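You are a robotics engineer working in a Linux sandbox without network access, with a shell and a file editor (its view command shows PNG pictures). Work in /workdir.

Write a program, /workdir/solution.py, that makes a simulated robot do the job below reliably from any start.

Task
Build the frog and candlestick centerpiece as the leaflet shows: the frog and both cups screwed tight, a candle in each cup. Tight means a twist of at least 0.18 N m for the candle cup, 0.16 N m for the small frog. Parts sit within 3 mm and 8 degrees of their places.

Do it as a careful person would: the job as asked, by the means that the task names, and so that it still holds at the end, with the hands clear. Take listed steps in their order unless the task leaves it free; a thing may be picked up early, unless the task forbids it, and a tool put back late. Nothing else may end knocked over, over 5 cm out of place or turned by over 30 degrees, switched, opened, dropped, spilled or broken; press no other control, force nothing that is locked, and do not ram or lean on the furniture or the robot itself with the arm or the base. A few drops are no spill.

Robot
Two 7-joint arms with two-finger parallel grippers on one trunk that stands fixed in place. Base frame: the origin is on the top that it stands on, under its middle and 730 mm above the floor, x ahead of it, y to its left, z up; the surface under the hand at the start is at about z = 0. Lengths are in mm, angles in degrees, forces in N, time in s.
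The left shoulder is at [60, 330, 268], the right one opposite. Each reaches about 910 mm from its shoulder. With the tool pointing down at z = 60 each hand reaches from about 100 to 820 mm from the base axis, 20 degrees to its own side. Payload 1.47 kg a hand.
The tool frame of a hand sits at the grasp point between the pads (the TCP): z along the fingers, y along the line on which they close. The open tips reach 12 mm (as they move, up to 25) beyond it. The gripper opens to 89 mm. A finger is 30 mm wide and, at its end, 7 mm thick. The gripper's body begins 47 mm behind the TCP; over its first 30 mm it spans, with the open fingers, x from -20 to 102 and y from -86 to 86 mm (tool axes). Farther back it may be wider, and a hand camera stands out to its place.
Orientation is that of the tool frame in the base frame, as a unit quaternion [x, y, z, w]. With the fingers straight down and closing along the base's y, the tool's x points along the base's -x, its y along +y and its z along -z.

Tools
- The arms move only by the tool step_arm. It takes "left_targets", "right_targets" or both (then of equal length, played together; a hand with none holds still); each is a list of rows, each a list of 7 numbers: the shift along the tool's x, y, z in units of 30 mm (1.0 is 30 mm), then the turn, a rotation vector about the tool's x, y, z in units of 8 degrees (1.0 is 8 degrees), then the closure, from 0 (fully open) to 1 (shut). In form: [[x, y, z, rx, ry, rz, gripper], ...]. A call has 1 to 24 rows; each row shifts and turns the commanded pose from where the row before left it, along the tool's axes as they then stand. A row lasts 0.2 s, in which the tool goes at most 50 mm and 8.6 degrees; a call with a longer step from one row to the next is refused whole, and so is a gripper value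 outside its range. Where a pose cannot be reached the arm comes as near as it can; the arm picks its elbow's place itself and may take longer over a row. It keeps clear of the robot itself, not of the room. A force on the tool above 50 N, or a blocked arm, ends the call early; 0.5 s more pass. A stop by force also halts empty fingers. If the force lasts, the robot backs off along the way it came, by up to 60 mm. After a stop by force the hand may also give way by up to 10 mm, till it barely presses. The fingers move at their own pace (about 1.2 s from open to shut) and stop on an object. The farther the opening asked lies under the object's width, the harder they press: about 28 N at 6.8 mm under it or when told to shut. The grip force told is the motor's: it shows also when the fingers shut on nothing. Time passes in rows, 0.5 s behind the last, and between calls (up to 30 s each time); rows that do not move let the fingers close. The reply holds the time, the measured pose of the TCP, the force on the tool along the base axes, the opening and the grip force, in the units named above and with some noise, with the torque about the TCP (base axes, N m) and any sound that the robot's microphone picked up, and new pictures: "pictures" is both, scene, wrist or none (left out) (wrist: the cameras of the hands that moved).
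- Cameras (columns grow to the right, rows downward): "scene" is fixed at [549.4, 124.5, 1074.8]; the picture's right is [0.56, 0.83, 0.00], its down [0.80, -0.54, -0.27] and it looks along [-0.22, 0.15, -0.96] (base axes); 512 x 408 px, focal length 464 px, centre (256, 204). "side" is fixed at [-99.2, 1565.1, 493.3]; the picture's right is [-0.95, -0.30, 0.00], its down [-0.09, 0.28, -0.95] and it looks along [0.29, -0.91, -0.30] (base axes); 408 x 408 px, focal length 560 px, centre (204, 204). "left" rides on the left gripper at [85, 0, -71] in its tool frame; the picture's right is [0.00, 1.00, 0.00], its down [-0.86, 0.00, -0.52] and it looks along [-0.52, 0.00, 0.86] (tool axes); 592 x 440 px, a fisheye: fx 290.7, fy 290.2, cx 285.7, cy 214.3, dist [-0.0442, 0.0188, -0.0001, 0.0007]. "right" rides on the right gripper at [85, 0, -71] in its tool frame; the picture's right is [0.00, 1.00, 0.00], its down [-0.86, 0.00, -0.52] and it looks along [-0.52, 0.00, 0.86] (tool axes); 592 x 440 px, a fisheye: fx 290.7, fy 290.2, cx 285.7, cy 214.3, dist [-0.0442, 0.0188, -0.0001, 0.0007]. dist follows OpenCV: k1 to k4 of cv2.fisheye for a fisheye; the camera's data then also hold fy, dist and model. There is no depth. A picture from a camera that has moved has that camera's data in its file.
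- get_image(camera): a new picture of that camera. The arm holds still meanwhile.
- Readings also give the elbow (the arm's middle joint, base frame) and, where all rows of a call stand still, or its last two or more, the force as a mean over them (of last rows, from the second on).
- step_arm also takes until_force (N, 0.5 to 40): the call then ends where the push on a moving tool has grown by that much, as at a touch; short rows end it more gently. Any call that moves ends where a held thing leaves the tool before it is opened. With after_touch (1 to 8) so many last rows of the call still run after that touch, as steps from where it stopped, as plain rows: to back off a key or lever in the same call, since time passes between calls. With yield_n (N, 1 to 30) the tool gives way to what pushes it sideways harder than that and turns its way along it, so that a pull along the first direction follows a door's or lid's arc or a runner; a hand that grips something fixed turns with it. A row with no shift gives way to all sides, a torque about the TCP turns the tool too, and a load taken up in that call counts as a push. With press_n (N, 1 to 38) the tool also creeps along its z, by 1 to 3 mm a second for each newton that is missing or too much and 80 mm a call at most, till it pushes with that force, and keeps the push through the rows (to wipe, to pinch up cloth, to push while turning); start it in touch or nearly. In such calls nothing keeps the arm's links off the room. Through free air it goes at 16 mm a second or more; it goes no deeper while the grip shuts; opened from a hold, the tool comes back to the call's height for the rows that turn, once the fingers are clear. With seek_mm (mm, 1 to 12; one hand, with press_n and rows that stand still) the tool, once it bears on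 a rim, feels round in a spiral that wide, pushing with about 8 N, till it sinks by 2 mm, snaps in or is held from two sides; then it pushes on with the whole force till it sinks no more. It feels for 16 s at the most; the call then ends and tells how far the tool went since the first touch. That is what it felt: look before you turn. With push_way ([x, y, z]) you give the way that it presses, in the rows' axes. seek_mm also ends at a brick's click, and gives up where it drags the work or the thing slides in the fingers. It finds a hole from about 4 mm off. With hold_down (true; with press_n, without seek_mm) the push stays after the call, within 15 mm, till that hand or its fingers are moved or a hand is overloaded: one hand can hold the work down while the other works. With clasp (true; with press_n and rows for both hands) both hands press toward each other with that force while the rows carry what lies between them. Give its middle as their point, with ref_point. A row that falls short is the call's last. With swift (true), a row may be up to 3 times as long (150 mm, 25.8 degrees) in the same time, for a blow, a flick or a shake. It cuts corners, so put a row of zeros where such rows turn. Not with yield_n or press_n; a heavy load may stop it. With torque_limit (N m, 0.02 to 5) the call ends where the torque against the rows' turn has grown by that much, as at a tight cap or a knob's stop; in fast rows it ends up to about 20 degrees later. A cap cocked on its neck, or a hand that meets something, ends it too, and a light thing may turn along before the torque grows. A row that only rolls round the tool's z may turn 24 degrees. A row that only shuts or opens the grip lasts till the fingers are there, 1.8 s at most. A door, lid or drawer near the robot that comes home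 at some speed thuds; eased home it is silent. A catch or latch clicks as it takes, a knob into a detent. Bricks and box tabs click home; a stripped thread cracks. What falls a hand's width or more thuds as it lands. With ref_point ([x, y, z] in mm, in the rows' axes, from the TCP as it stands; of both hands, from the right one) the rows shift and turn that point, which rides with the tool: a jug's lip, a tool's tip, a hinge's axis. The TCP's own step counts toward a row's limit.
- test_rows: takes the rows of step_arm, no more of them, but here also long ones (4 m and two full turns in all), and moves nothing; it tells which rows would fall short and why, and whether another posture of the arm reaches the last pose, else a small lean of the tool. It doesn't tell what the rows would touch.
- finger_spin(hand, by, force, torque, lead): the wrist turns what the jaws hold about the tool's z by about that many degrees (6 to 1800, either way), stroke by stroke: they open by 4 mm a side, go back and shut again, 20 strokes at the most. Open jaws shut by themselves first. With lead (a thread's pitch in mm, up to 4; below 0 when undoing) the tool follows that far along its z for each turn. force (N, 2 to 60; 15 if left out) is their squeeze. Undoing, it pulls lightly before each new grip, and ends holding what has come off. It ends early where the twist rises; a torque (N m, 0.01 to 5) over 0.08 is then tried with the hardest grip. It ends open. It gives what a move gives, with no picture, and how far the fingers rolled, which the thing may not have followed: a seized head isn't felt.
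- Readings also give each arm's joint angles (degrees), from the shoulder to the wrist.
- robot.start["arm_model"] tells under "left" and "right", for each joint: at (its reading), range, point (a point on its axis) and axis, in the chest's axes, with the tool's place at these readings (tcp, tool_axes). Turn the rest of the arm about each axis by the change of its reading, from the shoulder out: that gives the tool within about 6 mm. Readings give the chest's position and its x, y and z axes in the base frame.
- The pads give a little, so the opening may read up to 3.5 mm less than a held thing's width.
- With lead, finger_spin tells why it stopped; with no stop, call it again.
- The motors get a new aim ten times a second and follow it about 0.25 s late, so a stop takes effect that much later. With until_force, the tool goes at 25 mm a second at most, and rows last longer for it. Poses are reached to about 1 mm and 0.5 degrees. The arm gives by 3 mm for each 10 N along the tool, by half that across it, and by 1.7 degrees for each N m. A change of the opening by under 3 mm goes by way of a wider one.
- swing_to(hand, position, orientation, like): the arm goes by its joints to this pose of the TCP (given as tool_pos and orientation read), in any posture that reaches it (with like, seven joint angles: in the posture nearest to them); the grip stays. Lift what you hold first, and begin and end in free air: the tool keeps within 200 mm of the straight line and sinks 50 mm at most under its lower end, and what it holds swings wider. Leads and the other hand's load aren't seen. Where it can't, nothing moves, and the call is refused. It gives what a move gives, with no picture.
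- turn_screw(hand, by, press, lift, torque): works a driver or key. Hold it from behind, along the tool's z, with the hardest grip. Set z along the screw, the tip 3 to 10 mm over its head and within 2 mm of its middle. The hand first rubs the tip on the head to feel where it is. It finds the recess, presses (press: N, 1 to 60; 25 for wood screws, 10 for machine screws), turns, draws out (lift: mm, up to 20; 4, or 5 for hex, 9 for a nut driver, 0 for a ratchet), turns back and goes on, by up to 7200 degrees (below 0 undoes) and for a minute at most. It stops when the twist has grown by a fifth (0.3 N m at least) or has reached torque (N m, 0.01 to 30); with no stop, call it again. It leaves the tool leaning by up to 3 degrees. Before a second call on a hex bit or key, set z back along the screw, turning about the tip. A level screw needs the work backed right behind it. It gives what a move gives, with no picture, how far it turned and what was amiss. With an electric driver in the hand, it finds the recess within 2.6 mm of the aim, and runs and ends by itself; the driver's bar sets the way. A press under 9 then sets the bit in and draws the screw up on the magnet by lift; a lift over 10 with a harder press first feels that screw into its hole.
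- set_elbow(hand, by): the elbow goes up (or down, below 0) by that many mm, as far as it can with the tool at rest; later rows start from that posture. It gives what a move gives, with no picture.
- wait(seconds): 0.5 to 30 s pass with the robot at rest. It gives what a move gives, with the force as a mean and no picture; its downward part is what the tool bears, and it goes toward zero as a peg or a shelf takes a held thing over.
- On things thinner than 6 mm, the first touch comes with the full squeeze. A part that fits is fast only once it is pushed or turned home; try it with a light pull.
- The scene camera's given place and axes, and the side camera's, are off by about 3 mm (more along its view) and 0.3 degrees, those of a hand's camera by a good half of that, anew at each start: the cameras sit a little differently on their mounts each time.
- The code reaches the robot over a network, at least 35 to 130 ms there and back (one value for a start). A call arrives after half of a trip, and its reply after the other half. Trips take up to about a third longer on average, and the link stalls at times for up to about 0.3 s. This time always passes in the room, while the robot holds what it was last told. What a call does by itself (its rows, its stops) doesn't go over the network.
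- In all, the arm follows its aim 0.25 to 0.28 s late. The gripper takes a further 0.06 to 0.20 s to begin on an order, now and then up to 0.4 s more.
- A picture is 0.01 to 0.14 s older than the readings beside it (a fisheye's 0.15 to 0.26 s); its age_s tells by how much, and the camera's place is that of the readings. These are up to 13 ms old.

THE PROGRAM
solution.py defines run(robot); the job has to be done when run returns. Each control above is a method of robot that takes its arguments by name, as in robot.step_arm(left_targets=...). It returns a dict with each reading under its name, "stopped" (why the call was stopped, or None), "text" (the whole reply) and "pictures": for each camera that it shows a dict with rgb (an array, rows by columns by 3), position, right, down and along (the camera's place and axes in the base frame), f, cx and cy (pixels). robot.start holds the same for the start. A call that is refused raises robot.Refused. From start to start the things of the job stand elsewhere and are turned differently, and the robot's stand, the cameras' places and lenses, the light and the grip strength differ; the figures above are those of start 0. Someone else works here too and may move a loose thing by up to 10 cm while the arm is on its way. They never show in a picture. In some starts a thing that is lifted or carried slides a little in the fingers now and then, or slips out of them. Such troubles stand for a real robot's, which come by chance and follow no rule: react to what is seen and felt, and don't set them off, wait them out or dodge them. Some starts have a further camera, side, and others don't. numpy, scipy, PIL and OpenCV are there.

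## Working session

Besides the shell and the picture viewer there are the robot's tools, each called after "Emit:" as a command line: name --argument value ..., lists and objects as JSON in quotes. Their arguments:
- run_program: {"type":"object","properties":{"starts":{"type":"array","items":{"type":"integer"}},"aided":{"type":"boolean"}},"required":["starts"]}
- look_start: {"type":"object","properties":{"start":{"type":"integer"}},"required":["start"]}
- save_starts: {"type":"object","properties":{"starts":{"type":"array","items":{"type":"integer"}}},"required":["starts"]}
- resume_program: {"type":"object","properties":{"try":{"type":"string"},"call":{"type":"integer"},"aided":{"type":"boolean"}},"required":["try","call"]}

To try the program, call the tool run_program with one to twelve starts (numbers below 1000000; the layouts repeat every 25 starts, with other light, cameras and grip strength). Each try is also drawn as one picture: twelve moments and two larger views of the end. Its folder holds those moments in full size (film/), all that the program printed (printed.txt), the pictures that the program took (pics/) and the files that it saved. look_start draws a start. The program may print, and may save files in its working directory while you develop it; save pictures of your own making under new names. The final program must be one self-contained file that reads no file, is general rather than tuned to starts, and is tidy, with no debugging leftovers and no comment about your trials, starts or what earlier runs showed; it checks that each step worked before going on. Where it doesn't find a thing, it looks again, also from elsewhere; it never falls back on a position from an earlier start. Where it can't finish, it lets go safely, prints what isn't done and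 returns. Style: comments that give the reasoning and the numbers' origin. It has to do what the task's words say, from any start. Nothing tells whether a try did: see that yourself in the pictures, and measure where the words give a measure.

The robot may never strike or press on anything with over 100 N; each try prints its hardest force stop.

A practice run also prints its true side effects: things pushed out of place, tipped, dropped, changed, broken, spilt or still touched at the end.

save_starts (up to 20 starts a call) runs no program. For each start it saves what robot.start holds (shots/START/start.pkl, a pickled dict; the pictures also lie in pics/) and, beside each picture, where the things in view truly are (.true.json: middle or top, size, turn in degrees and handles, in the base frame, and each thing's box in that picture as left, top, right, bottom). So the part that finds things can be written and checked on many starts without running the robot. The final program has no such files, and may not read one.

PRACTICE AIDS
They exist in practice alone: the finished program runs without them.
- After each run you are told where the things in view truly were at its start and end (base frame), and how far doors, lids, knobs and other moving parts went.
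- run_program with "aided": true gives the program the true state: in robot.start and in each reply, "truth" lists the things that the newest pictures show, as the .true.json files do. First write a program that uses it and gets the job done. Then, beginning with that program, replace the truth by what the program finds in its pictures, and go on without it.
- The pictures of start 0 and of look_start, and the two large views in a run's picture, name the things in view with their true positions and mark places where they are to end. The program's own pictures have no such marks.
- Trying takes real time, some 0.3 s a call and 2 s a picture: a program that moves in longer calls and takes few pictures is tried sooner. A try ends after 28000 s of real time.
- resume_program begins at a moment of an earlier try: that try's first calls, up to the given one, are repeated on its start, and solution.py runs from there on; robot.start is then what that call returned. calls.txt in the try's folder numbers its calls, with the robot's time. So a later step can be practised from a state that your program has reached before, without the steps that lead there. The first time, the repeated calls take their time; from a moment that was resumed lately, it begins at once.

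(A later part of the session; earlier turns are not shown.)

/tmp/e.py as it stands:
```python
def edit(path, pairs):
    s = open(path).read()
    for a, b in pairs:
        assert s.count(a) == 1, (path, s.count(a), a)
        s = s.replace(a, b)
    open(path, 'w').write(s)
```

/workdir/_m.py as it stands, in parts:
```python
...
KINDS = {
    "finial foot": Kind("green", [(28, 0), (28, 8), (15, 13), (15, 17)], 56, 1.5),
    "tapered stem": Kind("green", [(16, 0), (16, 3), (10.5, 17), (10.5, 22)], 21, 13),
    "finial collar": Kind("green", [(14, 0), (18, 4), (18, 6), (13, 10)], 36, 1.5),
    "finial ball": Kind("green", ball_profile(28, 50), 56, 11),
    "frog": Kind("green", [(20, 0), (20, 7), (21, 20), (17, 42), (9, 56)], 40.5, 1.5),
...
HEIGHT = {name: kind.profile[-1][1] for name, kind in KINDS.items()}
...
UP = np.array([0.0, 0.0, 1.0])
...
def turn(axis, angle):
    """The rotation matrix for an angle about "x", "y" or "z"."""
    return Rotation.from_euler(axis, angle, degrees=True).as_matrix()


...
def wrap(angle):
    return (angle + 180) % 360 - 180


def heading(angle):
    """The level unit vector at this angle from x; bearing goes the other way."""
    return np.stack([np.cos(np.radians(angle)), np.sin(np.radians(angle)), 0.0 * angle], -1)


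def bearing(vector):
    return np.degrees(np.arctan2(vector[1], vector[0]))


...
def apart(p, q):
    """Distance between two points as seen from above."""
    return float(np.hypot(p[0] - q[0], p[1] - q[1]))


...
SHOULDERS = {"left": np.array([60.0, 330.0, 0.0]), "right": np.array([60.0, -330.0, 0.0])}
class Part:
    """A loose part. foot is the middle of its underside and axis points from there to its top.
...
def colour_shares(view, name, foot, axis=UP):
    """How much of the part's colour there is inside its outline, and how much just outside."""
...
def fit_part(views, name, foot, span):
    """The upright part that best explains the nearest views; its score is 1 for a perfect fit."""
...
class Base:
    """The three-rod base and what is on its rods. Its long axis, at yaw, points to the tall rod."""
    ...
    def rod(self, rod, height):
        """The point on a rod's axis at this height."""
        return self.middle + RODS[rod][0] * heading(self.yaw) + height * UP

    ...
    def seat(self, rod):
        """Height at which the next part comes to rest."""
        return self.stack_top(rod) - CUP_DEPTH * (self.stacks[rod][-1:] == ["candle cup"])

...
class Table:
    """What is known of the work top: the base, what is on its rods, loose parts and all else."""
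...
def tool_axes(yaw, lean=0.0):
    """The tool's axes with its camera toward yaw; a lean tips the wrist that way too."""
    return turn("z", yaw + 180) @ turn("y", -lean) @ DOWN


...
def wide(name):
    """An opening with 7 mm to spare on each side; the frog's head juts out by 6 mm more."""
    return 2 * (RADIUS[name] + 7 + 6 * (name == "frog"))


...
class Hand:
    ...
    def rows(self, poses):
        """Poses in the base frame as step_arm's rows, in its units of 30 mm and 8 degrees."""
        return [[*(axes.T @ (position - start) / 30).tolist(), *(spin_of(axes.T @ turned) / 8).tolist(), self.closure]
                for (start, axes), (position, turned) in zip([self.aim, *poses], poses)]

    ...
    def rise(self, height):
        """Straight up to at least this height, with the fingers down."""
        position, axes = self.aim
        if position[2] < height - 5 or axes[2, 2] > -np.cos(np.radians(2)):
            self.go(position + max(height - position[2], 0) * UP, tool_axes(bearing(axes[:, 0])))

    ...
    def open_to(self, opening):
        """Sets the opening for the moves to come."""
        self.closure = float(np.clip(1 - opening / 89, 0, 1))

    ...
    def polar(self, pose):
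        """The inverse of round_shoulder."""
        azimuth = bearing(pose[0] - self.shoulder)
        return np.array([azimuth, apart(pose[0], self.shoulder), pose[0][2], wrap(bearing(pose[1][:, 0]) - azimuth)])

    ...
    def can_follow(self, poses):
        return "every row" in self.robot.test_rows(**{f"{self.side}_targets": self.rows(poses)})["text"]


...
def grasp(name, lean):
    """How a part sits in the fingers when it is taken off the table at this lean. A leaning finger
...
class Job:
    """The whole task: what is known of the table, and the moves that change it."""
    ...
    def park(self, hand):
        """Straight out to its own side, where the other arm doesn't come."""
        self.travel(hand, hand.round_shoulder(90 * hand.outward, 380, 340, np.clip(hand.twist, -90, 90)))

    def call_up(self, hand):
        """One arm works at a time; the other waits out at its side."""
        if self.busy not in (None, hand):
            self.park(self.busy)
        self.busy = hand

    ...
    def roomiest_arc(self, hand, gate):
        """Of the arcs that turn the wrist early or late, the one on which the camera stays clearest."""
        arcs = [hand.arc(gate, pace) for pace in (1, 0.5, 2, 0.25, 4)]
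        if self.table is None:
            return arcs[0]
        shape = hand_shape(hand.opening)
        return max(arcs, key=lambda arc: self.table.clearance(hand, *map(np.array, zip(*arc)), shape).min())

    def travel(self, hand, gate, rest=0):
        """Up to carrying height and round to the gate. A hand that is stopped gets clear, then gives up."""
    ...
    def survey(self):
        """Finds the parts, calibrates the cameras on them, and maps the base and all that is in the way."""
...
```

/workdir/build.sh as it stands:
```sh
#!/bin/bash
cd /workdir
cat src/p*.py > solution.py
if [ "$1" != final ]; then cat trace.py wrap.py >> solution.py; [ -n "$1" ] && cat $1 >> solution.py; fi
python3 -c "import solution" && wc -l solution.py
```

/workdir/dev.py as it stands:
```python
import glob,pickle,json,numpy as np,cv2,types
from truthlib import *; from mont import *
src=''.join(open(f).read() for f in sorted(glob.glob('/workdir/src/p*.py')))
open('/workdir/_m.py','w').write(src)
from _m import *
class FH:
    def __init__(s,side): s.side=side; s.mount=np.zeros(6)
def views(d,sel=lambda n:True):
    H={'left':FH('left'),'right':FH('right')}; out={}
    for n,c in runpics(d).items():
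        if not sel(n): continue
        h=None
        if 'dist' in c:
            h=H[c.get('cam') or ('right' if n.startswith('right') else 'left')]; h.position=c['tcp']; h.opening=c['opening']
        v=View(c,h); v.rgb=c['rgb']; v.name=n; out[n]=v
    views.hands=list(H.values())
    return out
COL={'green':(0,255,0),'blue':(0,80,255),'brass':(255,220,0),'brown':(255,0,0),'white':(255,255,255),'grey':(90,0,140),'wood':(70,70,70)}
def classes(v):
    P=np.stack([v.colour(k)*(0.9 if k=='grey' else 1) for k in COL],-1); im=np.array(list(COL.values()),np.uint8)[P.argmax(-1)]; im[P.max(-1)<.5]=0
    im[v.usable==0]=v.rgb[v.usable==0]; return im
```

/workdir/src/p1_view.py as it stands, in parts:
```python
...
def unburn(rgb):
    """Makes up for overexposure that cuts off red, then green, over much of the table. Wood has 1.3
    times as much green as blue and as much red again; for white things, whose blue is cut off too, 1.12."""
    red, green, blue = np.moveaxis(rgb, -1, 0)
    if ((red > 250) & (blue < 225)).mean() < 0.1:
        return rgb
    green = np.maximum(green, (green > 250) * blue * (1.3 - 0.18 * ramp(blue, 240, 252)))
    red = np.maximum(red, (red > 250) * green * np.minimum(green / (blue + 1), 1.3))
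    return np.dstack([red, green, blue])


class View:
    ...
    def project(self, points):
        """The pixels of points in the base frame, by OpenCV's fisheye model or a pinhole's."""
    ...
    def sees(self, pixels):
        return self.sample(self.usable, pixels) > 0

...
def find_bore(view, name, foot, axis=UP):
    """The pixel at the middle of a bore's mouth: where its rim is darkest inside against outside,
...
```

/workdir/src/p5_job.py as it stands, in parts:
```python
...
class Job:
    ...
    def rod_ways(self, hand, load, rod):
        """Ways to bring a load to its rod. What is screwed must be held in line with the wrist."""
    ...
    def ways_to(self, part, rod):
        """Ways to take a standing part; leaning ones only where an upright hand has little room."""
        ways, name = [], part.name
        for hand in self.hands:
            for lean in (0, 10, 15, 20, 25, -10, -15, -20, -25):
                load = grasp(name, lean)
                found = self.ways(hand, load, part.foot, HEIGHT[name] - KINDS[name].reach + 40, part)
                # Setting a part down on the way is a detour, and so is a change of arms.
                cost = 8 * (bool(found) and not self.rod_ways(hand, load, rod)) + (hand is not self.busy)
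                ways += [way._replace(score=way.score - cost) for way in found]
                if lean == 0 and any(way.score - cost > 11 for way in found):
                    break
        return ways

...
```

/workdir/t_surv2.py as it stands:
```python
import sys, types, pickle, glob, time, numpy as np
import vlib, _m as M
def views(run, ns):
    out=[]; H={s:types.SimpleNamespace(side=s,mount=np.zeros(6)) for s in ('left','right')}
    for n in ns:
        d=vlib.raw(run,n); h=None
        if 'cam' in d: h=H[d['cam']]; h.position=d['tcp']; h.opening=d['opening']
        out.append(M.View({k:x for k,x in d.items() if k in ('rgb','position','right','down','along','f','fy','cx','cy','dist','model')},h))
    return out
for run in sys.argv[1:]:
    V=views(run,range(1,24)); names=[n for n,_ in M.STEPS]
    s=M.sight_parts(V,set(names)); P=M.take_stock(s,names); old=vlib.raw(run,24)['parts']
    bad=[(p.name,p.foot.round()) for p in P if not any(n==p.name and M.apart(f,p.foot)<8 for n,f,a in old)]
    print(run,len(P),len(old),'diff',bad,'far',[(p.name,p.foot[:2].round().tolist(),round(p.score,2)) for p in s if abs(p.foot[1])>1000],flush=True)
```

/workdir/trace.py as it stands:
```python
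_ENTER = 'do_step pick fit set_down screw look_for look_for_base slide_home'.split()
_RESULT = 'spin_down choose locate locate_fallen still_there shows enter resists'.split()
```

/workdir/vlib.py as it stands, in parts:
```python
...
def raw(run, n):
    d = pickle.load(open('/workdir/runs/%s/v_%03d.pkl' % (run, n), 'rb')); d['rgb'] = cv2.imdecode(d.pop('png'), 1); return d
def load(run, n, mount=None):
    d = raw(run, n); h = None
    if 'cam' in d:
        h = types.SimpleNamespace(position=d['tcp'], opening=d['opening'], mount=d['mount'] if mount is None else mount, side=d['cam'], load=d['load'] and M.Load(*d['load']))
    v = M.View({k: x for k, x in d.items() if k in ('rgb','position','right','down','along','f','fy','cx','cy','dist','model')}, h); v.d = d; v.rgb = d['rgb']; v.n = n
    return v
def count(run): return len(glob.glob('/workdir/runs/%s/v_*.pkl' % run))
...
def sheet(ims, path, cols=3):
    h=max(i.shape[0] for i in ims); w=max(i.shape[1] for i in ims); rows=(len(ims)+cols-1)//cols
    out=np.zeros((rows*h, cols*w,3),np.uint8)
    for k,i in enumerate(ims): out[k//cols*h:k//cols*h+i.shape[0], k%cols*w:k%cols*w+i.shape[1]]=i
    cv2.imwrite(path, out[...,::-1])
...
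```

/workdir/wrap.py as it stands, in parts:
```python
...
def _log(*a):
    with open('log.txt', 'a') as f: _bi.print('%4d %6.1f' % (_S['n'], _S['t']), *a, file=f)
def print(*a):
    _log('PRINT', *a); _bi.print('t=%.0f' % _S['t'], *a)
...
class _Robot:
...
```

View /workdir/view/s.png

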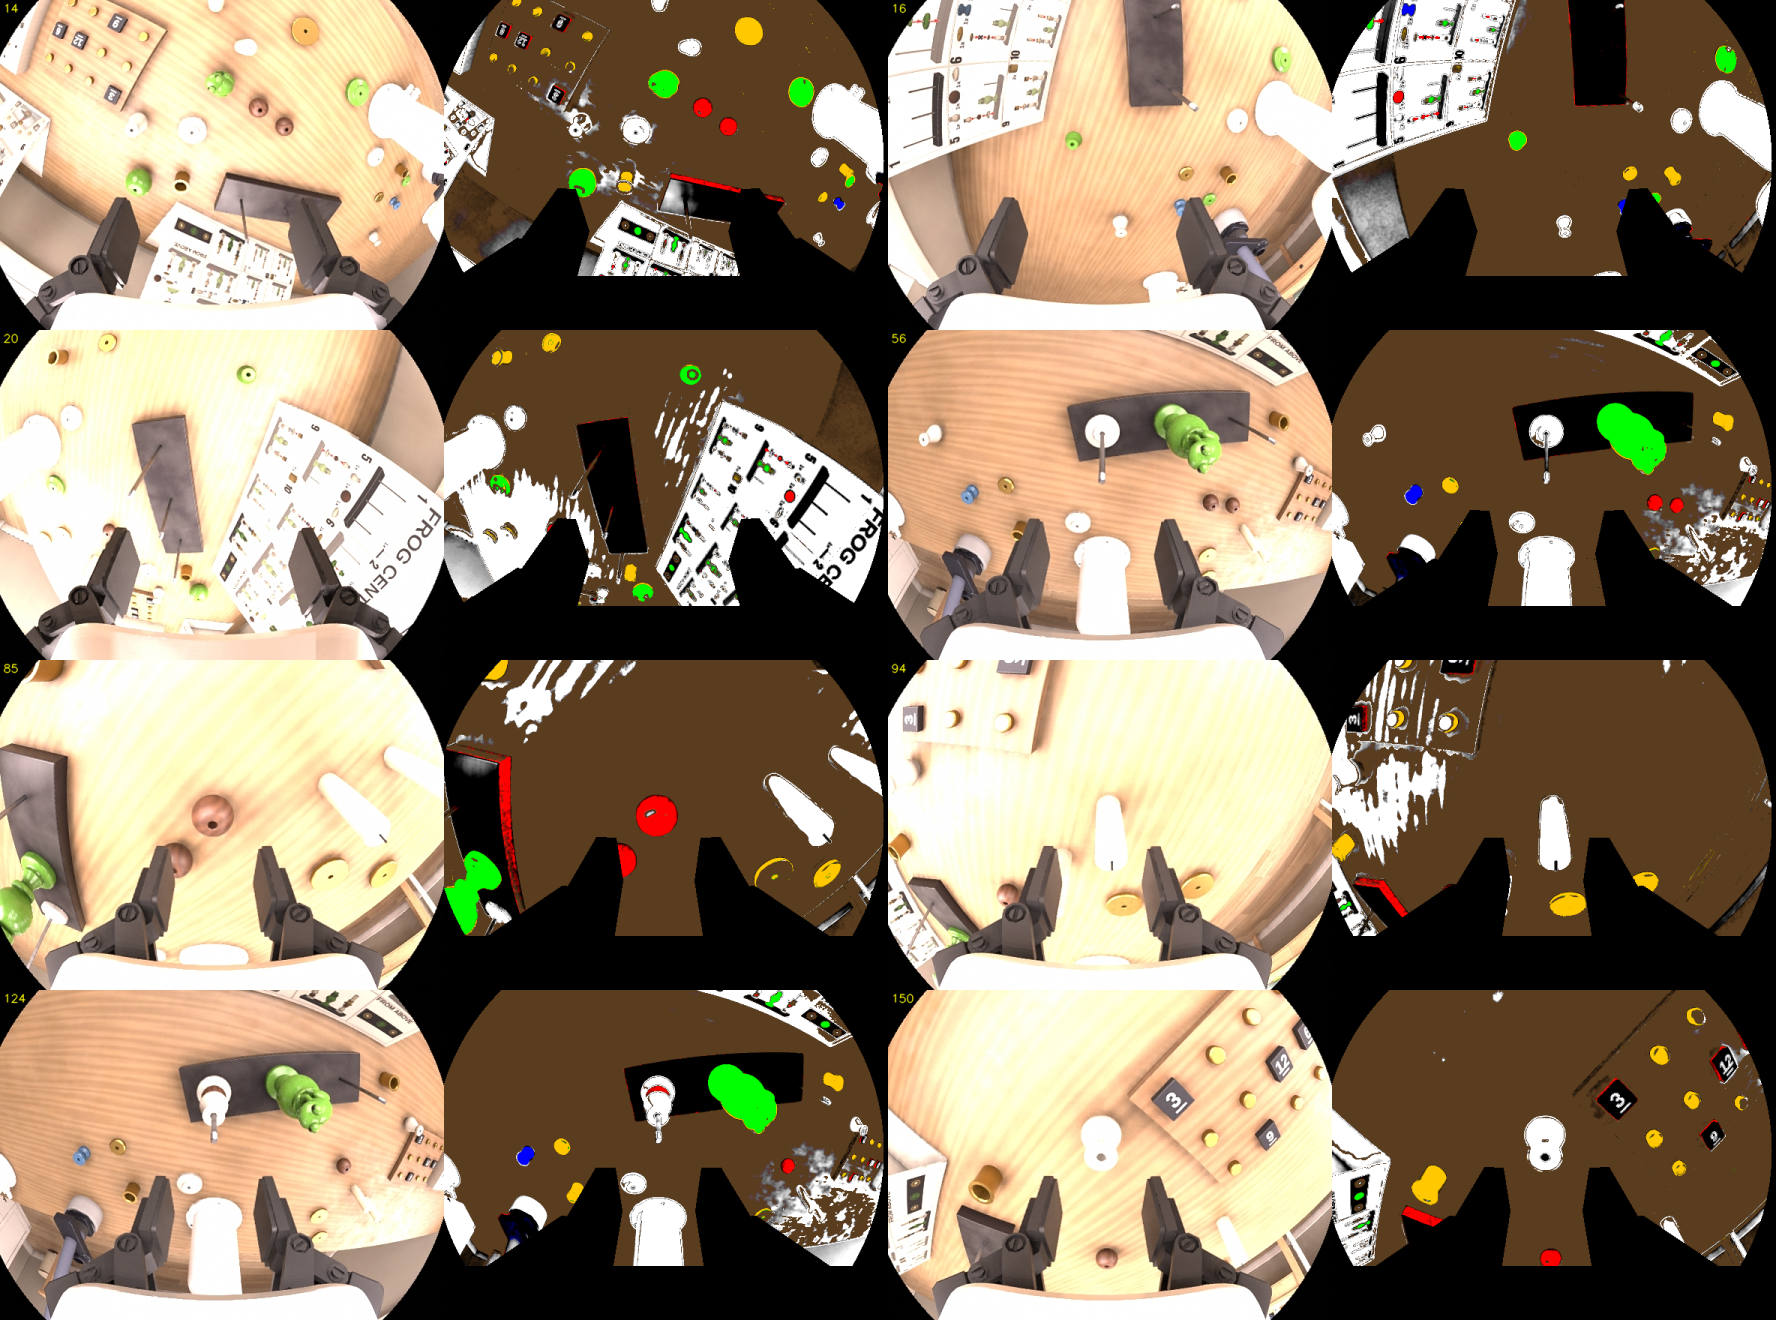

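```bash
cd /workdir && sed -i 's/(blue < 225)).mean() < 0.1:/(blue < 225)).mean() < 0.03:/' src/p1_view.py && python3 t_surv2.py 030_start43 030_start38 030_start47 025_start31; python3 - <<'EOF'
from vlib import *
run='030_start43'
print([(n,f[:2].round().tolist()) for n,f,a in raw(run,24)['parts']])
for n,name in ((56,'round foot'),(124,'vase spindle'),(93,'ball bead')):
    v=load(run,n); b=M.Base(*v.d['base'],v.d['stacks']); print(n,M.colour_shares(v,name,b.rod('tall',b.seat('tall'))))
for n,name,at in ((52,'round foot',(353,-640)),(85,'ball bead',(250.8,-573.8)),(150,'vase spindle',(389.5,-730.9))):
    v=load(run,n); s=M.fit_part([v],name,np.array([*at,0.]),10); print(n,s.foot,s.score,M.find_bore(v,name,s.foot))
EOF
```

```text
030_start43 19 18 diff [('candle', array([ 150., -731.,    0.])), ('vase spindle', array([ 389., -731.,    0.]))] far []
030_start38 19 19 diff [] far [('round foot', [234.0, -1005.0], np.float64(0.35))]
030_start47 19 19 diff [] far []
025_start31 19 19 diff [] far []
[('candle', [186.0, -657.0]), ('spool spindle', [185.0, -35.0]), ('vase spindle', [158.0, -735.0]), ('vase spindle', [312.0, 37.0]), ('spacer ring', [213.0, -119.0]), ('drip pan', [5.0, -645.0]), ('finial collar', [115.0, -66.0]), ('tapered stem', [455.0, -133.0]), ('finial foot', [97.0, -433.0]), ('frog', [254.0, -649.0]), ('drip pan', [94.0, -592.0]), ('candle cup', [113.0, -148.0]), ('round foot', [152.0, -266.0]), ('ball bead', [249.0, -514.0]), ('finial ball', [501.0, -675.0]), ('ball bead', [251.0, -574.0]), ('candle cup', [455.0, -600.0]), ('round foot', [353.0, -640.0])]
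56 [np.float64(0.915858268737793), np.float64(0.011400029063224792)]
124 [np.float64(0.9403663154120918), np.float64(0.24105239558864283)]
93 [np.float64(0.9150235917833116), np.float64(0.0033841033776601157)]
52 [ 350.48146109 -639.53825517    0.        ] 0.7323498608086685 [289.25484604 232.62562791]
85 [ 250.8 -573.8    0. ] 0.8752886937581934 [282.85664423 219.57492947]
150 [ 388.35435705 -729.91123025    0.        ] 0.7312376091885814 [283.99219958 222.66705076]
```

```bash
cd /workdir && grep -n "PRINT\|>> \|= " runs/030_start38/log.txt | cut -c1-200 | tail -22; python3 vlib.py 030_start38 50 51 52 53
```

```text
471: 426  836.6 >> slide_home left[spool spindle [-0.2 -0.  26.6] 0.0] tall 
476: 431  841.8   = shows (pic100) spool spindle tall -> True
477: 431  841.8   = track pic100 True Base([358.7 116.9] 84.64) 0.69 ['three-rod base [359.0, 117.0, 90.0] yaw -95.0 tilt 0']
478: 431  841.8 >> do_step drip pan tall (real 1733)
479: 431  841.8 >> pick drip pan tall 
480: 432  841.8   = choose [248] -> Way(15.0 left goal [ 309.9 -138.8   24.1] yaw -62 lean 0)
483: 435  848.1   = locate pic101 Part(drip pan [ 309.9 -138.8] 0.89) -> True
487: 439  852.2   = still_there pic102 Part(drip pan [ 309.8 -140.2] 0.89) -> True
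493: 443  858.1 >> fit left[drip pan [ 0.1  0.  25.2] 0.0] [27] tall 
494: 444  858.1   = choose [27] -> Way(15.0 left goal [368.3 221.5 185.2] yaw -19 lean 0)
498: 447  862.1   = track pic103 True Base([358.6 117.2] 84.79) 0.70 ['three-rod base [359.0, 117.0, 90.0] yaw -95.0 tilt 0']
505: 453  868.2   = track pic104 True Base([358.6 117.2] 84.79) 0.64 ['three-rod base [359.0, 117.0, 90.0] yaw -95.0 tilt 0']
507: 454  870.4   = enter left[drip pan [ 0.1  0.  25.2] 0.0] 179.50 -> True
508: 454  870.4 >> slide_home left[drip pan [ 0.1  0.  25.2] 0.0] tall 
513: 459  875.9   = shows (pic105) drip pan tall -> True
514: 459  875.9   = track pic105 True Base([358.9 117.2] 84.71) 0.67 ['three-rod base [359.0, 117.0, 90.0] yaw -95.0 tilt 0']
515: 459  875.9 >> do_step round foot short (real 1796)
516: 459  875.9 >> look_for round foot 
520: 465  887.5   = find_stray <<run_path>.Table object at 0x7fc9f46f5e80> (pic106, pic107, pic108) round foot [358.9 117.2   0. ] -> Part(round foot [638.8 401.3] 0.43 tilt 90 az 0)
544: 510  964.9   = find_stray <<run_path>.Table object at 0x7fc9f46f5e80> [25] round foot [358.9 117.2   0. ] -> Part(round foot [ 219.4 -991. ] 0.64 tilt 90 az 15)
545: 510  964.9 PRINT Stopped: GiveUp('the round foot was not found')
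547: 511  996.3 PRINT Not done: round foot on the short rod, vase spindle on the short rod, ball bead on the short rod, drip pan on the short rod, candle cup on the tall rod, candle cup on the short r
```

View /workdir/view/s.png

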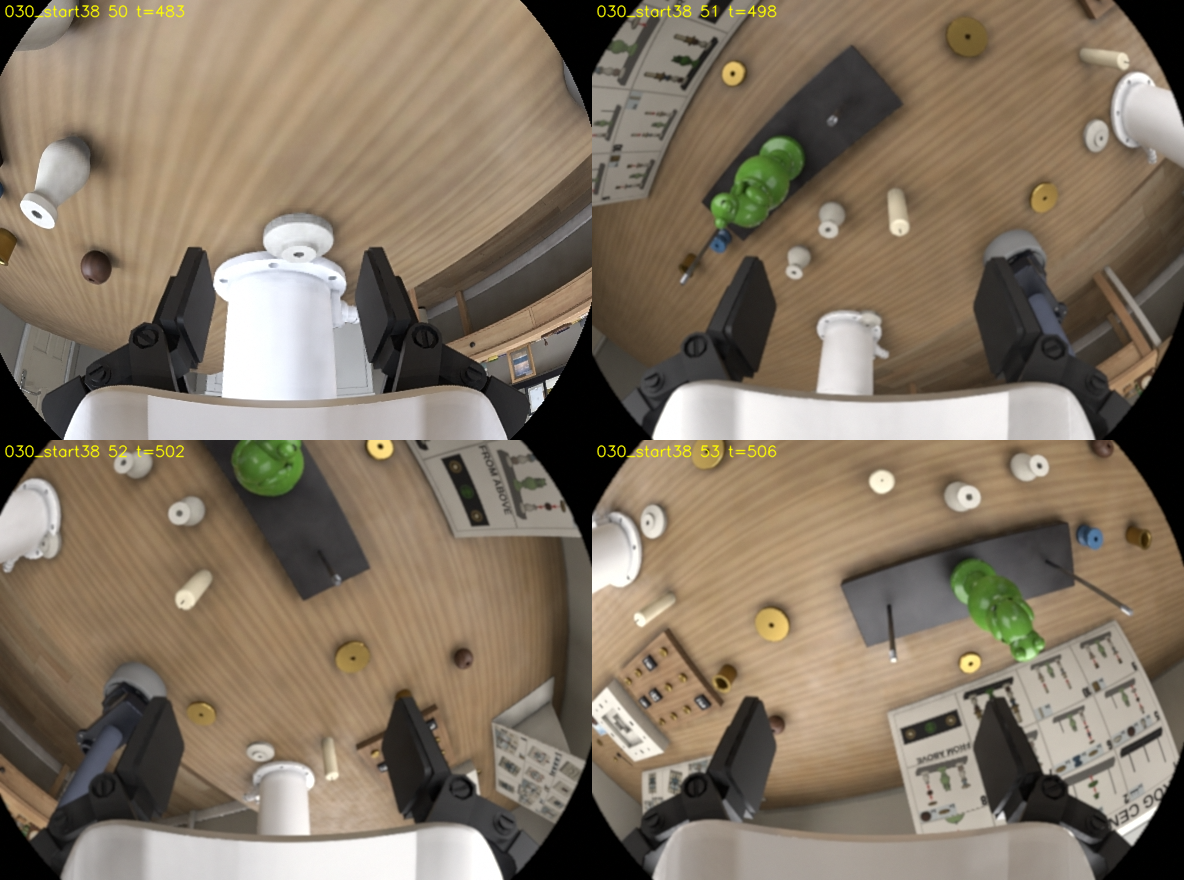

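```bash
cd /workdir && cat > exp_flange.py <<'EOF'
def _exp(robot):
    job = Job(robot)
    for hand in job.hands: hand.rise(340)
    for hand in sorted(job.hands, key=lambda hand: -hand.outward * hand.polar(hand.aim)[0]): job.park(hand)
    for hand in job.hands:
        job.call_up(hand); hand.open_to(wide('round foot'))
        for az in (-90, -45, 0):
            d = heading(az)
            for sign in (1, -1):
                yaw = az if sign > 0 else az + 180
                gate = (SHOULDERS['left'] + 280 * d + 280 * UP, tool_axes(yaw))
                if abs(wrap(yaw - bearing(gate[0] - hand.shoulder))) > 135: continue
                if apart(gate[0], hand.shoulder) > 650: continue
                job.travel(hand, gate)
                for radius in (45, 54, 64, 74, 84):
                    out = []
                    for lean in (15, 25, 35, 45):
                        load = grasp('round foot', sign * lean); axes = tool_axes(yaw, sign * lean)
                        goal = SHOULDERS['left'] + radius * d - axes @ load.foot
                        hover = goal - 60 * axes[:, 2]
                        r = robot.test_rows(**{hand.side + '_targets': hand.rows([(hover, axes), (goal, axes)])})
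                        t = [l for l in r['text'].split('\n') if l and not l.startswith(('left_', 'right_', 'chest', 'time_s'))]
                        out.append('ok' if 'every row' in r['text'] else 'no')
                        if radius == 54 and lean == 35: _log('   TEXT', t)
                    _log('RES', hand.side, az, sign, radius, out)
def run(robot):
    try: _exp(_Robot(robot))
    except Exception: _log(_tb.format_exc()); raise
EOF
./build.sh exp_flange.py
```

```text
1846 solution.py
```

Emit:
run_program --starts '[38]' --aided true

```text
start 38: the program ran to its end; ended at 49 s after 134 calls; force stops 0; side effects: none; picture: runs/038_start38/film.png
truly, at the start (base frame, mm): three-rod base middle [361.0, 116.0, 90.0], turned -95.0 degrees; round foot middle [119.0, 208.0, 9.0], turned 50.0 degrees; ball bead middle [462.0, -244.0, 15.0], turned 123.0 degrees; vase spindle middle [247.0, 232.0, 26.0], turned -31.0 degrees; spacer ring middle [481.0, 82.0, 5.0], turned 177.0 degrees; spool spindle middle [358.0, 306.0, 15.0], turned 39.0 degrees; drip pan middle [310.0, -139.0, 6.0], turned 149.0 degrees; finial foot middle [213.0, -169.0, 9.0], turned -84.0 degrees; tapered stem middle [454.0, 324.0, 11.0], turned -48.0 degrees; finial collar middle [318.0, 446.0, 5.0], turned -122.0 degrees; finial ball middle [489.0, -146.0, 25.0], turned 52.0 degrees; round foot middle [80.0, -228.0, 9.0], turned -106.0 degrees; vase spindle middle [259.0, 139.0, 26.0], turned -7.0 degrees; ball bead middle [240.0, 373.0, 15.0], turned 171.0 degrees; drip pan middle [60.0, -98.0, 6.0], turned -103.0 degrees; short candle middle [191.0, -277.0, 44.0], turned 150.0 degrees
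truly, at the end (base frame, mm): three-rod base middle [361.0, 116.0, 90.0], turned -95.0 degrees; round foot middle [119.0, 208.0, 9.0], turned 50.0 degrees; ball bead middle [462.0, -244.0, 15.0], turned 123.0 degrees; vase spindle middle [247.0, 232.0, 26.0], turned -31.0 degrees; spacer ring middle [481.0, 82.0, 5.0], turned 177.0 degrees; spool spindle middle [358.0, 306.0, 15.0], turned 39.0 degrees; drip pan middle [310.0, -139.0, 6.0], turned 149.0 degrees; finial foot middle [213.0, -169.0, 9.0], turned -84.0 degrees; tapered stem middle [454.0, 324.0, 11.0], turned -48.0 degrees; finial collar middle [318.0, 446.0, 5.0], turned -122.0 degrees; finial ball middle [489.0, -146.0, 25.0], turned 52.0 degrees; round foot middle [80.0, -228.0, 9.0], turned -106.0 degrees; vase spindle middle [259.0, 139.0, 26.0], turned -7.0 degrees; ball bead middle [240.0, 373.0, 15.0], turned 171.0 degrees; drip pan middle [60.0, -98.0, 6.0], turned -103.0 degrees; short candle middle [191.0, -277.0, 44.0], turned 150.0 degrees
```

```bash
cd /workdir; grep "RES\|TEXT\|Error" runs/038_start38/log.txt | cut -c12-330
```

```text
 RES left -90 1 45 ['no', 'no', 'no', 'no']
    TEXT ["left hand would fall short: row 2 (row 2: the arm would meet the robot's body; short by 53.0 mm and 0.0 degrees; no clear posture reaches the last pose from here)"]
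 RES left -90 1 54 ['no', 'no', 'no', 'no']
 RES left -90 1 64 ['no', 'no', 'no', 'no']
 RES left -90 1 74 ['no', 'no', 'no', 'no']
 RES left -90 1 84 ['no', 'ok', 'ok', 'ok']
 RES left -45 1 45 ['no', 'no', 'no', 'no']
    TEXT ["left hand would fall short: row 1, 2 (row 1: the arm would meet the robot's body; short by 4.0 mm and 1.0 degrees; no clear posture reaches the last pose from here)"]
 RES left -45 1 54 ['no', 'no', 'no', 'no']
 RES left -45 1 64 ['no', 'no', 'no', 'no']
 RES left -45 1 74 ['no', 'no', 'no', 'no']
 RES left -45 1 84 ['no', 'no', 'no', 'ok']
 RES left 0 1 45 ['no', 'no', 'no', 'no']
    TEXT ["left hand would fall short: row 1, 2 (row 1: the arm would meet the robot's body; short by 10.0 mm and 1.0 degrees; no clear posture reaches the last pose from here)"]
 RES left 0 1 54 ['no', 'no', 'no', 'no']
 RES left 0 1 64 ['no', 'no', 'no', 'no']
 RES left 0 1 74 ['no', 'no', 'no', 'no']
 RES left 0 1 84 ['no', 'no', 'no', 'ok']
 RES right -90 -1 45 ['no', 'no', 'no', 'no']
    TEXT ['right hand would fall short: row 1, 2 (row 1: the arm would meet the other arm; short by 223.0 mm and 28.0 degrees; no clear posture reaches the last pose from here)']
 RES right -90 -1 54 ['no', 'no', 'no', 'no']
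 RES right -90 -1 64 ['no', 'no', 'no', 'no']
 RES right -90 -1 74 ['no', 'no', 'no', 'no']
 RES right -90 -1 84 ['no', 'no', 'no', 'no']
 RES right -45 1 45 ['no', 'no', 'no', 'no']
    TEXT ["right hand would fall short: row 1, 2 (row 1: the arm would meet the robot's body; short by 6.0 mm and 1.0 degrees; no clear posture reaches the last pose from here)"]
 RES right -45 1 54 ['no', 'no', 'no', 'no']
 RES right -45 1 64 ['no', 'no', 'no', 'no']
 RES right -45 1 74 ['no', 'no', 'no', 'no']
 RES right -45 1 84 ['no', 'no', 'no', 'ok']
 RES right -45 -1 45 ['no', 'no', 'no', 'no']
    TEXT ['right hand would fall short: row 1, 2 (row 1: the arm would meet the other arm; short by 162.0 mm and 21.0 degrees; no clear posture reaches the last pose from here)']
 RES right -45 -1 54 ['no', 'no', 'no', 'no']
 RES right -45 -1 64 ['no', 'no', 'no', 'no']
 RES right -45 -1 74 ['no', 'no', 'no', 'no']
 RES right -45 -1 84 ['no', 'no', 'no', 'ok']
```

```bash
cd /workdir && cat > exp_flange.py <<'EOF'
def _ways(job, part, rod, leans):
    ways, name = [], part.name
    for hand in job.hands:
        for lean in leans:
            load = grasp(name, lean)
            found = job.ways(hand, load, part.foot, HEIGHT[name] - KINDS[name].reach + 40, part)
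            ways += [way._replace(score=way.score - (hand is not job.busy)) for way in found]
    return ways
def _exp(robot):
    job = Job(robot); job.survey(); job.table.parts = []
    for name in ('round foot', 'ball bead', 'candle'):
      for label, centre, azs, radii in (('col', SHOULDERS['left'], (-130, -90, -40, 0, 50), (74, 82, 90, 100)), ('pole', np.zeros(3), (0, 50, 90), (66, 78, 90, 105))):
        for az in azs:
            out = []
            for radius in radii:
                part = Part(name, centre + radius * heading(az))
                res = []
                for leans in ((0, 10, 15, 20, 25, -10, -15, -20, -25), (35,), (45,)):
                    job.tried = []
                    ways = _ways(job, part, 'tall', leans)
                    ways = sorted([w for w in ways if w.score > -20], key=lambda w: -w.score)
                    got = 'x%d' % len(ways)
                    for k, way in enumerate([w for w in ways if w.hand.side == 'left'][:5]):
                        job.call_up(way.hand); way.hand.open_to(wide(name))
                        if way.hand.can_follow(job.roomiest_arc(way.hand, way.gate)[::-3][::-1] + [way.hover, way.goal]):
                            got = '%d:%d@%.0f' % (k, way.load.lean, way.score); break
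                    res.append(got)
                out.append('%d[%s]' % (radius, ' '.join(res)))
            _log('RES', name, label, az, *out)
def run(robot):
    try: _exp(_Robot(robot))
    except Exception: _log(_tb.format_exc()); raise
EOF
./build.sh exp_flange.py
```

```text
1850 solution.py
```

Emit:
run_program --starts '[10]' --aided true

```text
start 10: the program ran to its end; ended at 178 s after 305 calls; force stops 0; side effects: none; picture: runs/039_start10/film.png
truly, at the start (base frame, mm): three-rod base middle [339.0, -132.0, 90.0], turned -92.0 degrees; round foot middle [154.0, 160.0, 9.0], turned 64.0 degrees; ball bead middle [518.0, -561.0, 15.0], turned -119.0 degrees; vase spindle middle [237.0, -10.0, 26.0], turned -120.0 degrees; spacer ring middle [197.0, -169.0, 5.0], turned 29.0 degrees; spool spindle middle [425.0, -172.0, 15.0], turned -91.0 degrees; drip pan middle [228.0, -417.0, 6.0], turned -70.0 degrees; finial foot middle [187.0, -273.0, 9.0], turned 72.0 degrees; tapered stem middle [251.0, -86.0, 11.0], turned 81.0 degrees; finial collar middle [430.0, 170.0, 5.0], turned -62.0 degrees; finial ball middle [412.0, -448.0, 25.0], turned 82.0 degrees; round foot middle [84.0, -454.0, 9.0], turned -121.0 degrees; vase spindle middle [447.0, -265.0, 26.0], turned 39.0 degrees; ball bead middle [322.0, 192.0, 15.0], turned -44.0 degrees; drip pan middle [269.0, 110.0, 6.0], turned -5.0 degrees; short candle middle [297.0, -327.0, 44.0], turned -93.0 degrees
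truly, at the end (base frame, mm): three-rod base middle [339.0, -132.0, 90.0], turned -92.0 degrees; round foot middle [154.0, 160.0, 9.0], turned 64.0 degrees; ball bead middle [518.0, -561.0, 15.0], turned -119.0 degrees; vase spindle middle [237.0, -10.0, 26.0], turned -120.0 degrees; spacer ring middle [197.0, -169.0, 5.0], turned 29.0 degrees; spool spindle middle [425.0, -172.0, 15.0], turned -91.0 degrees; drip pan middle [228.0, -417.0, 6.0], turned -70.0 degrees; finial foot middle [187.0, -273.0, 9.0], turned 72.0 degrees; tapered stem middle [251.0, -86.0, 11.0], turned 81.0 degrees; finial collar middle [430.0, 170.0, 5.0], turned -62.0 degrees; finial ball middle [412.0, -448.0, 25.0], turned 82.0 degrees; round foot middle [84.0, -454.0, 9.0], turned -121.0 degrees; vase spindle middle [447.0, -265.0, 26.0], turned 39.0 degrees; ball bead middle [322.0, 192.0, 15.0], turned -44.0 degrees; drip pan middle [269.0, 110.0, 6.0], turned -5.0 degrees; short candle middle [297.0, -327.0, 44.0], turned -93.0 degrees
```

```bash
cd /workdir; grep "RES\|TEXT\|Error" runs/039_start10/log.txt | cut -c12-330
```

```text
 RES round foot col -130 74[x0 x0 x0] 82[x0 x0 x0] 90[x0 x0 x0] 100[0:25@-6 x1 x0]
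 RES round foot col -90 74[x0 x0 x0] 82[x0 x0 x1] 90[0:25@-1 0:35@-1 0:45@-11] 100[0:25@9 0:35@9 0:45@-12]
 RES round foot col -40 74[x0 x0 x0] 82[x0 x0 1:45@-19] 90[1:25@-1 0:35@-1 0:45@-11] 100[0:25@9 0:35@9 0:45@-11]
 RES round foot col 0 74[x0 x0 x0] 82[x0 x0 x2] 90[2:25@-1 0:35@-1 0:45@-11] 100[0:25@9 0:35@9 0:45@-11]
 RES round foot col 50 74[x0 x0 x0] 82[x0 x0 0:45@-19] 90[0:25@-1 0:35@-1 0:45@-11] 100[0:25@9 0:35@9 0:45@-11]
 RES round foot pole 0 66[x0 x0 x0] 78[0:25@-12 0:35@-0 0:45@-12] 90[0:25@2 0:35@7 1:45@-12] 105[0:20@9 0:35@8 0:45@-12]
 RES round foot pole 50 66[x0 x0 x0] 78[x5 0:35@-2 0:45@-13] 90[0:20@-5 0:35@3 1:45@-13] 105[0:15@7 0:35@7 0:45@-13]
 RES round foot pole 90 66[x0 x0 x0] 78[x9 x0 x0] 90[0:0@2 x0 x1] 105[0:0@13 x5 x4]
 RES ball bead col -130 74[x0 x0 x0] 82[x0 x0 x0] 90[x0 x0 x0] 100[0:25@-3 x4 x4]
 RES ball bead col -90 74[x0 x0 x0] 82[x0 0:35@-2 0:45@-3] 90[0:25@3 0:35@5 0:45@-3] 100[0:25@9 0:35@8 0:45@-3]
 RES ball bead col -40 74[x0 x0 x0] 82[x0 2:35@-17 0:45@-3] 90[0:25@3 0:35@5 0:45@-3] 100[0:25@9 0:35@9 0:45@-3]
 RES ball bead col 0 74[x0 x0 x0] 82[x0 0:35@-2 0:45@-3] 90[0:25@3 0:35@5 0:45@-3] 100[0:25@9 0:35@9 0:45@-3]
 RES ball bead col 50 74[x0 x0 x0] 82[x0 1:35@-17 0:45@-3] 90[0:25@3 0:35@5 0:45@-3] 100[0:25@9 0:35@9 0:45@-3]
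 RES ball bead pole 0 66[x0 0:35@-16 0:45@-5] 78[0:25@-20 0:35@1 0:45@-4] 90[0:25@1 0:35@7 1:45@-3] 105[0:20@9 0:35@8 0:45@-3]
 RES ball bead pole 50 66[x1 x1 x1] 78[0:25@-11 0:35@-1 0:45@-5] 90[0:20@1 0:35@6 1:45@-4] 105[0:20@8 0:35@7 0:45@-4]
 RES ball bead pole 90 66[x1 x0 x0] 78[x7 x0 x0] 90[0:0@4 x4 x4] 105[0:0@13 x5 x5]
 RES candle col -130 74[x0 x1 x0] 82[x0 1:35@-3 x4] 90[x0 x4 x5] 100[0:25@8 x4 x5]
 RES candle col -90 74[x0 x5 2:45@-3] 82[x0 1:35@5 1:45@3] 90[0:25@9 0:35@9 0:45@8] 100[0:25@9 0:35@9 0:45@8]
 RES candle col -40 74[x0 x5 2:45@-3] 82[x0 0:35@5 1:45@5] 90[0:25@9 0:35@9 0:45@9] 100[0:25@9 0:35@9 0:45@9]
 RES candle col 0 74[x0 x5 x7] 82[x0 2:35@5 4:45@5] 90[0:25@9 0:35@9 0:45@9] 100[0:25@9 0:35@9 0:45@9]
 RES candle col 50 74[x0 x5 0:45@-3] 82[x0 1:35@5 0:45@5] 90[0:25@9 0:35@9 0:45@9] 100[0:25@9 0:35@9 0:45@9]
 RES candle pole 0 66[x0 x0 x0] 78[x0 x0 x0] 90[x0 x0 0:45@-8] 105[0:0@4 0:35@5 0:45@6]
 RES candle pole 50 66[x0 x0 x0] 78[0:0@-8 0:35@-12 0:45@-5] 90[0:0@5 0:35@1 0:45@3] 105[0:0@10 0:35@7 0:45@7]
 RES candle pole 90 66[x0 x0 x0] 78[0:0@-10 x0 x0] 90[0:0@7 0:35@-0 1:45@-12] 105[0:0@14 0:35@7 0:45@7]
```

```bash
cd /workdir && cat > /tmp/e1.py <<'EOF'
import sys; sys.path.insert(0,'/tmp')
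from e import edit
edit('src/p5_job.py', [
('''            for lean in (0, 10, 15, 20, 25, -10, -15, -20, -25):
''','''            for lean in (0, 10, 15, 20, 25, 35, -10, -15, -20, -25):
'''),
('''                # Setting a part down on the way is a detour, and so is a change of arms.
                cost = 8 * (bool(found) and not self.rod_ways(hand, load, rod)) + (hand is not self.busy)
''','''                # Setting a part down on the way is a detour, and so is a change of arms. The steepest
                # lean is kept for parts right beside the robot's feet.
                cost = (8 * (bool(found) and not self.rod_ways(hand, load, rod)) + (hand is not self.busy)
                        + 6 * (lean > 25))
''')])
EOF
python3 /tmp/e1.py; ./build.sh; ls view | head -50; cat t_leaf.py | head -30
```

```text
1820 solution.py
a.png
b.png
leaf.png
s.png
s0_left.png
s0_right.png
s0_scene.png
s0_side.png
s2.png
scenes0.png
scenes1.png
scenes2.png
sides.png
from vlib import *
import sys
runs={int(r.split('start')[1])%25:r for r in sorted(glob.glob('runs/02[1345]_*'))}
ims=[]
for k in sorted(runs):
    run=runs[k][5:]; vs=[load(run,n) for n in range(1,24)]; d=raw(run,24)
    T=M.Table(vs,M.Base(*d['base'],d['stacks']),[M.Part(p[0],p[1]) for p in d['parts']])
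    mid,yaw=min(T.leaflets,key=lambda l:M.apart(l[0],T.base.middle))
    u,w=np.meshgrid(np.linspace(225,-225,450),np.linspace(320,0,320))
    P=mid+(np.stack([-85+0.5*w,u,0.866*w],-1))@M.turn('z',yaw).T
    best=None
    for n in range(2,count(run)):
        dd=pickle.load(open('runs/%s/v_%03d.pkl'%(run,n),'rb'))
        pos=np.array(dd['position']); al=np.array(dd['along']); c=P[60::65,30::65].reshape(-1,3)-pos
        if (M.unit(c)@al).min()<0.55 or n>60: continue
        v=load(run,n); px=v.project(P[::20,::20]); sh=v.sees(px).mean(); size=cv2.contourArea(cv2.convexHull(px.reshape(-1,2).astype(np.float32)))
        if best is None or sh**6*size>best[0]: best=(sh**6*size,v)
    v=best[1] if best else vs[0]; px=v.project(P).astype(np.float32)
    im=cv2.remap(v.rgb,px,None,cv2.INTER_CUBIC); im=np.clip(im*(230/np.percentile(im,90)),0,255).astype(np.uint8)
    ims.append(lab(im,str(k)))
sheet(ims[:12],'view/s.png',4); sheet(ims[12:],'view/s2.png',4)
```

```bash
cd /workdir && cat > t_leaf2.py <<'EOF'
from vlib import *
import sys
ims=[]
for run in sys.argv[1:]:
    vs=[load(run,n) for n in range(1,24)]; d=raw(run,24)
    T=M.Table(vs,M.Base(*d['base'],d['stacks']),[M.Part(p[0],p[1]) for p in d['parts']])
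    mid,yaw=min(T.leaflets,key=lambda l:M.apart(l[0],T.base.middle))
    u,w=np.meshgrid(np.linspace(225,-225,1125),np.linspace(320,0,800))
    P=mid+(np.stack([-85+0.5*w,u,0.866*w],-1))@M.turn('z',yaw).T
    best=np.zeros(P.shape[:2]); im=np.zeros(P.shape,np.uint8)
    for n in range(2,count(run)):
        dd=pickle.load(open('runs/%s/v_%03d.pkl'%(run,n),'rb'))
        if np.linalg.norm(np.array(dd['position'])-P[400,560])>420 or dd.get('load'): continue
        v=load(run,n); px=v.project(P).astype(np.float32)
        a=np.abs(np.gradient(px[...,0],axis=1)*np.gradient(px[...,1],axis=0)-np.gradient(px[...,0],axis=0)*np.gradient(px[...,1],axis=1))*cv2.erode(v.sees(px).astype(np.uint8),np.ones((15,15)))
        x=cv2.remap(v.rgb,px,None,cv2.INTER_CUBIC); m=a>best; im[m]=x[m]; best[m]=a[m]
    ims.append(im)
sheet(ims,'view/s.png',1)
EOF
python3 t_leaf2.py 030_start39
```

```text
(no output)
```

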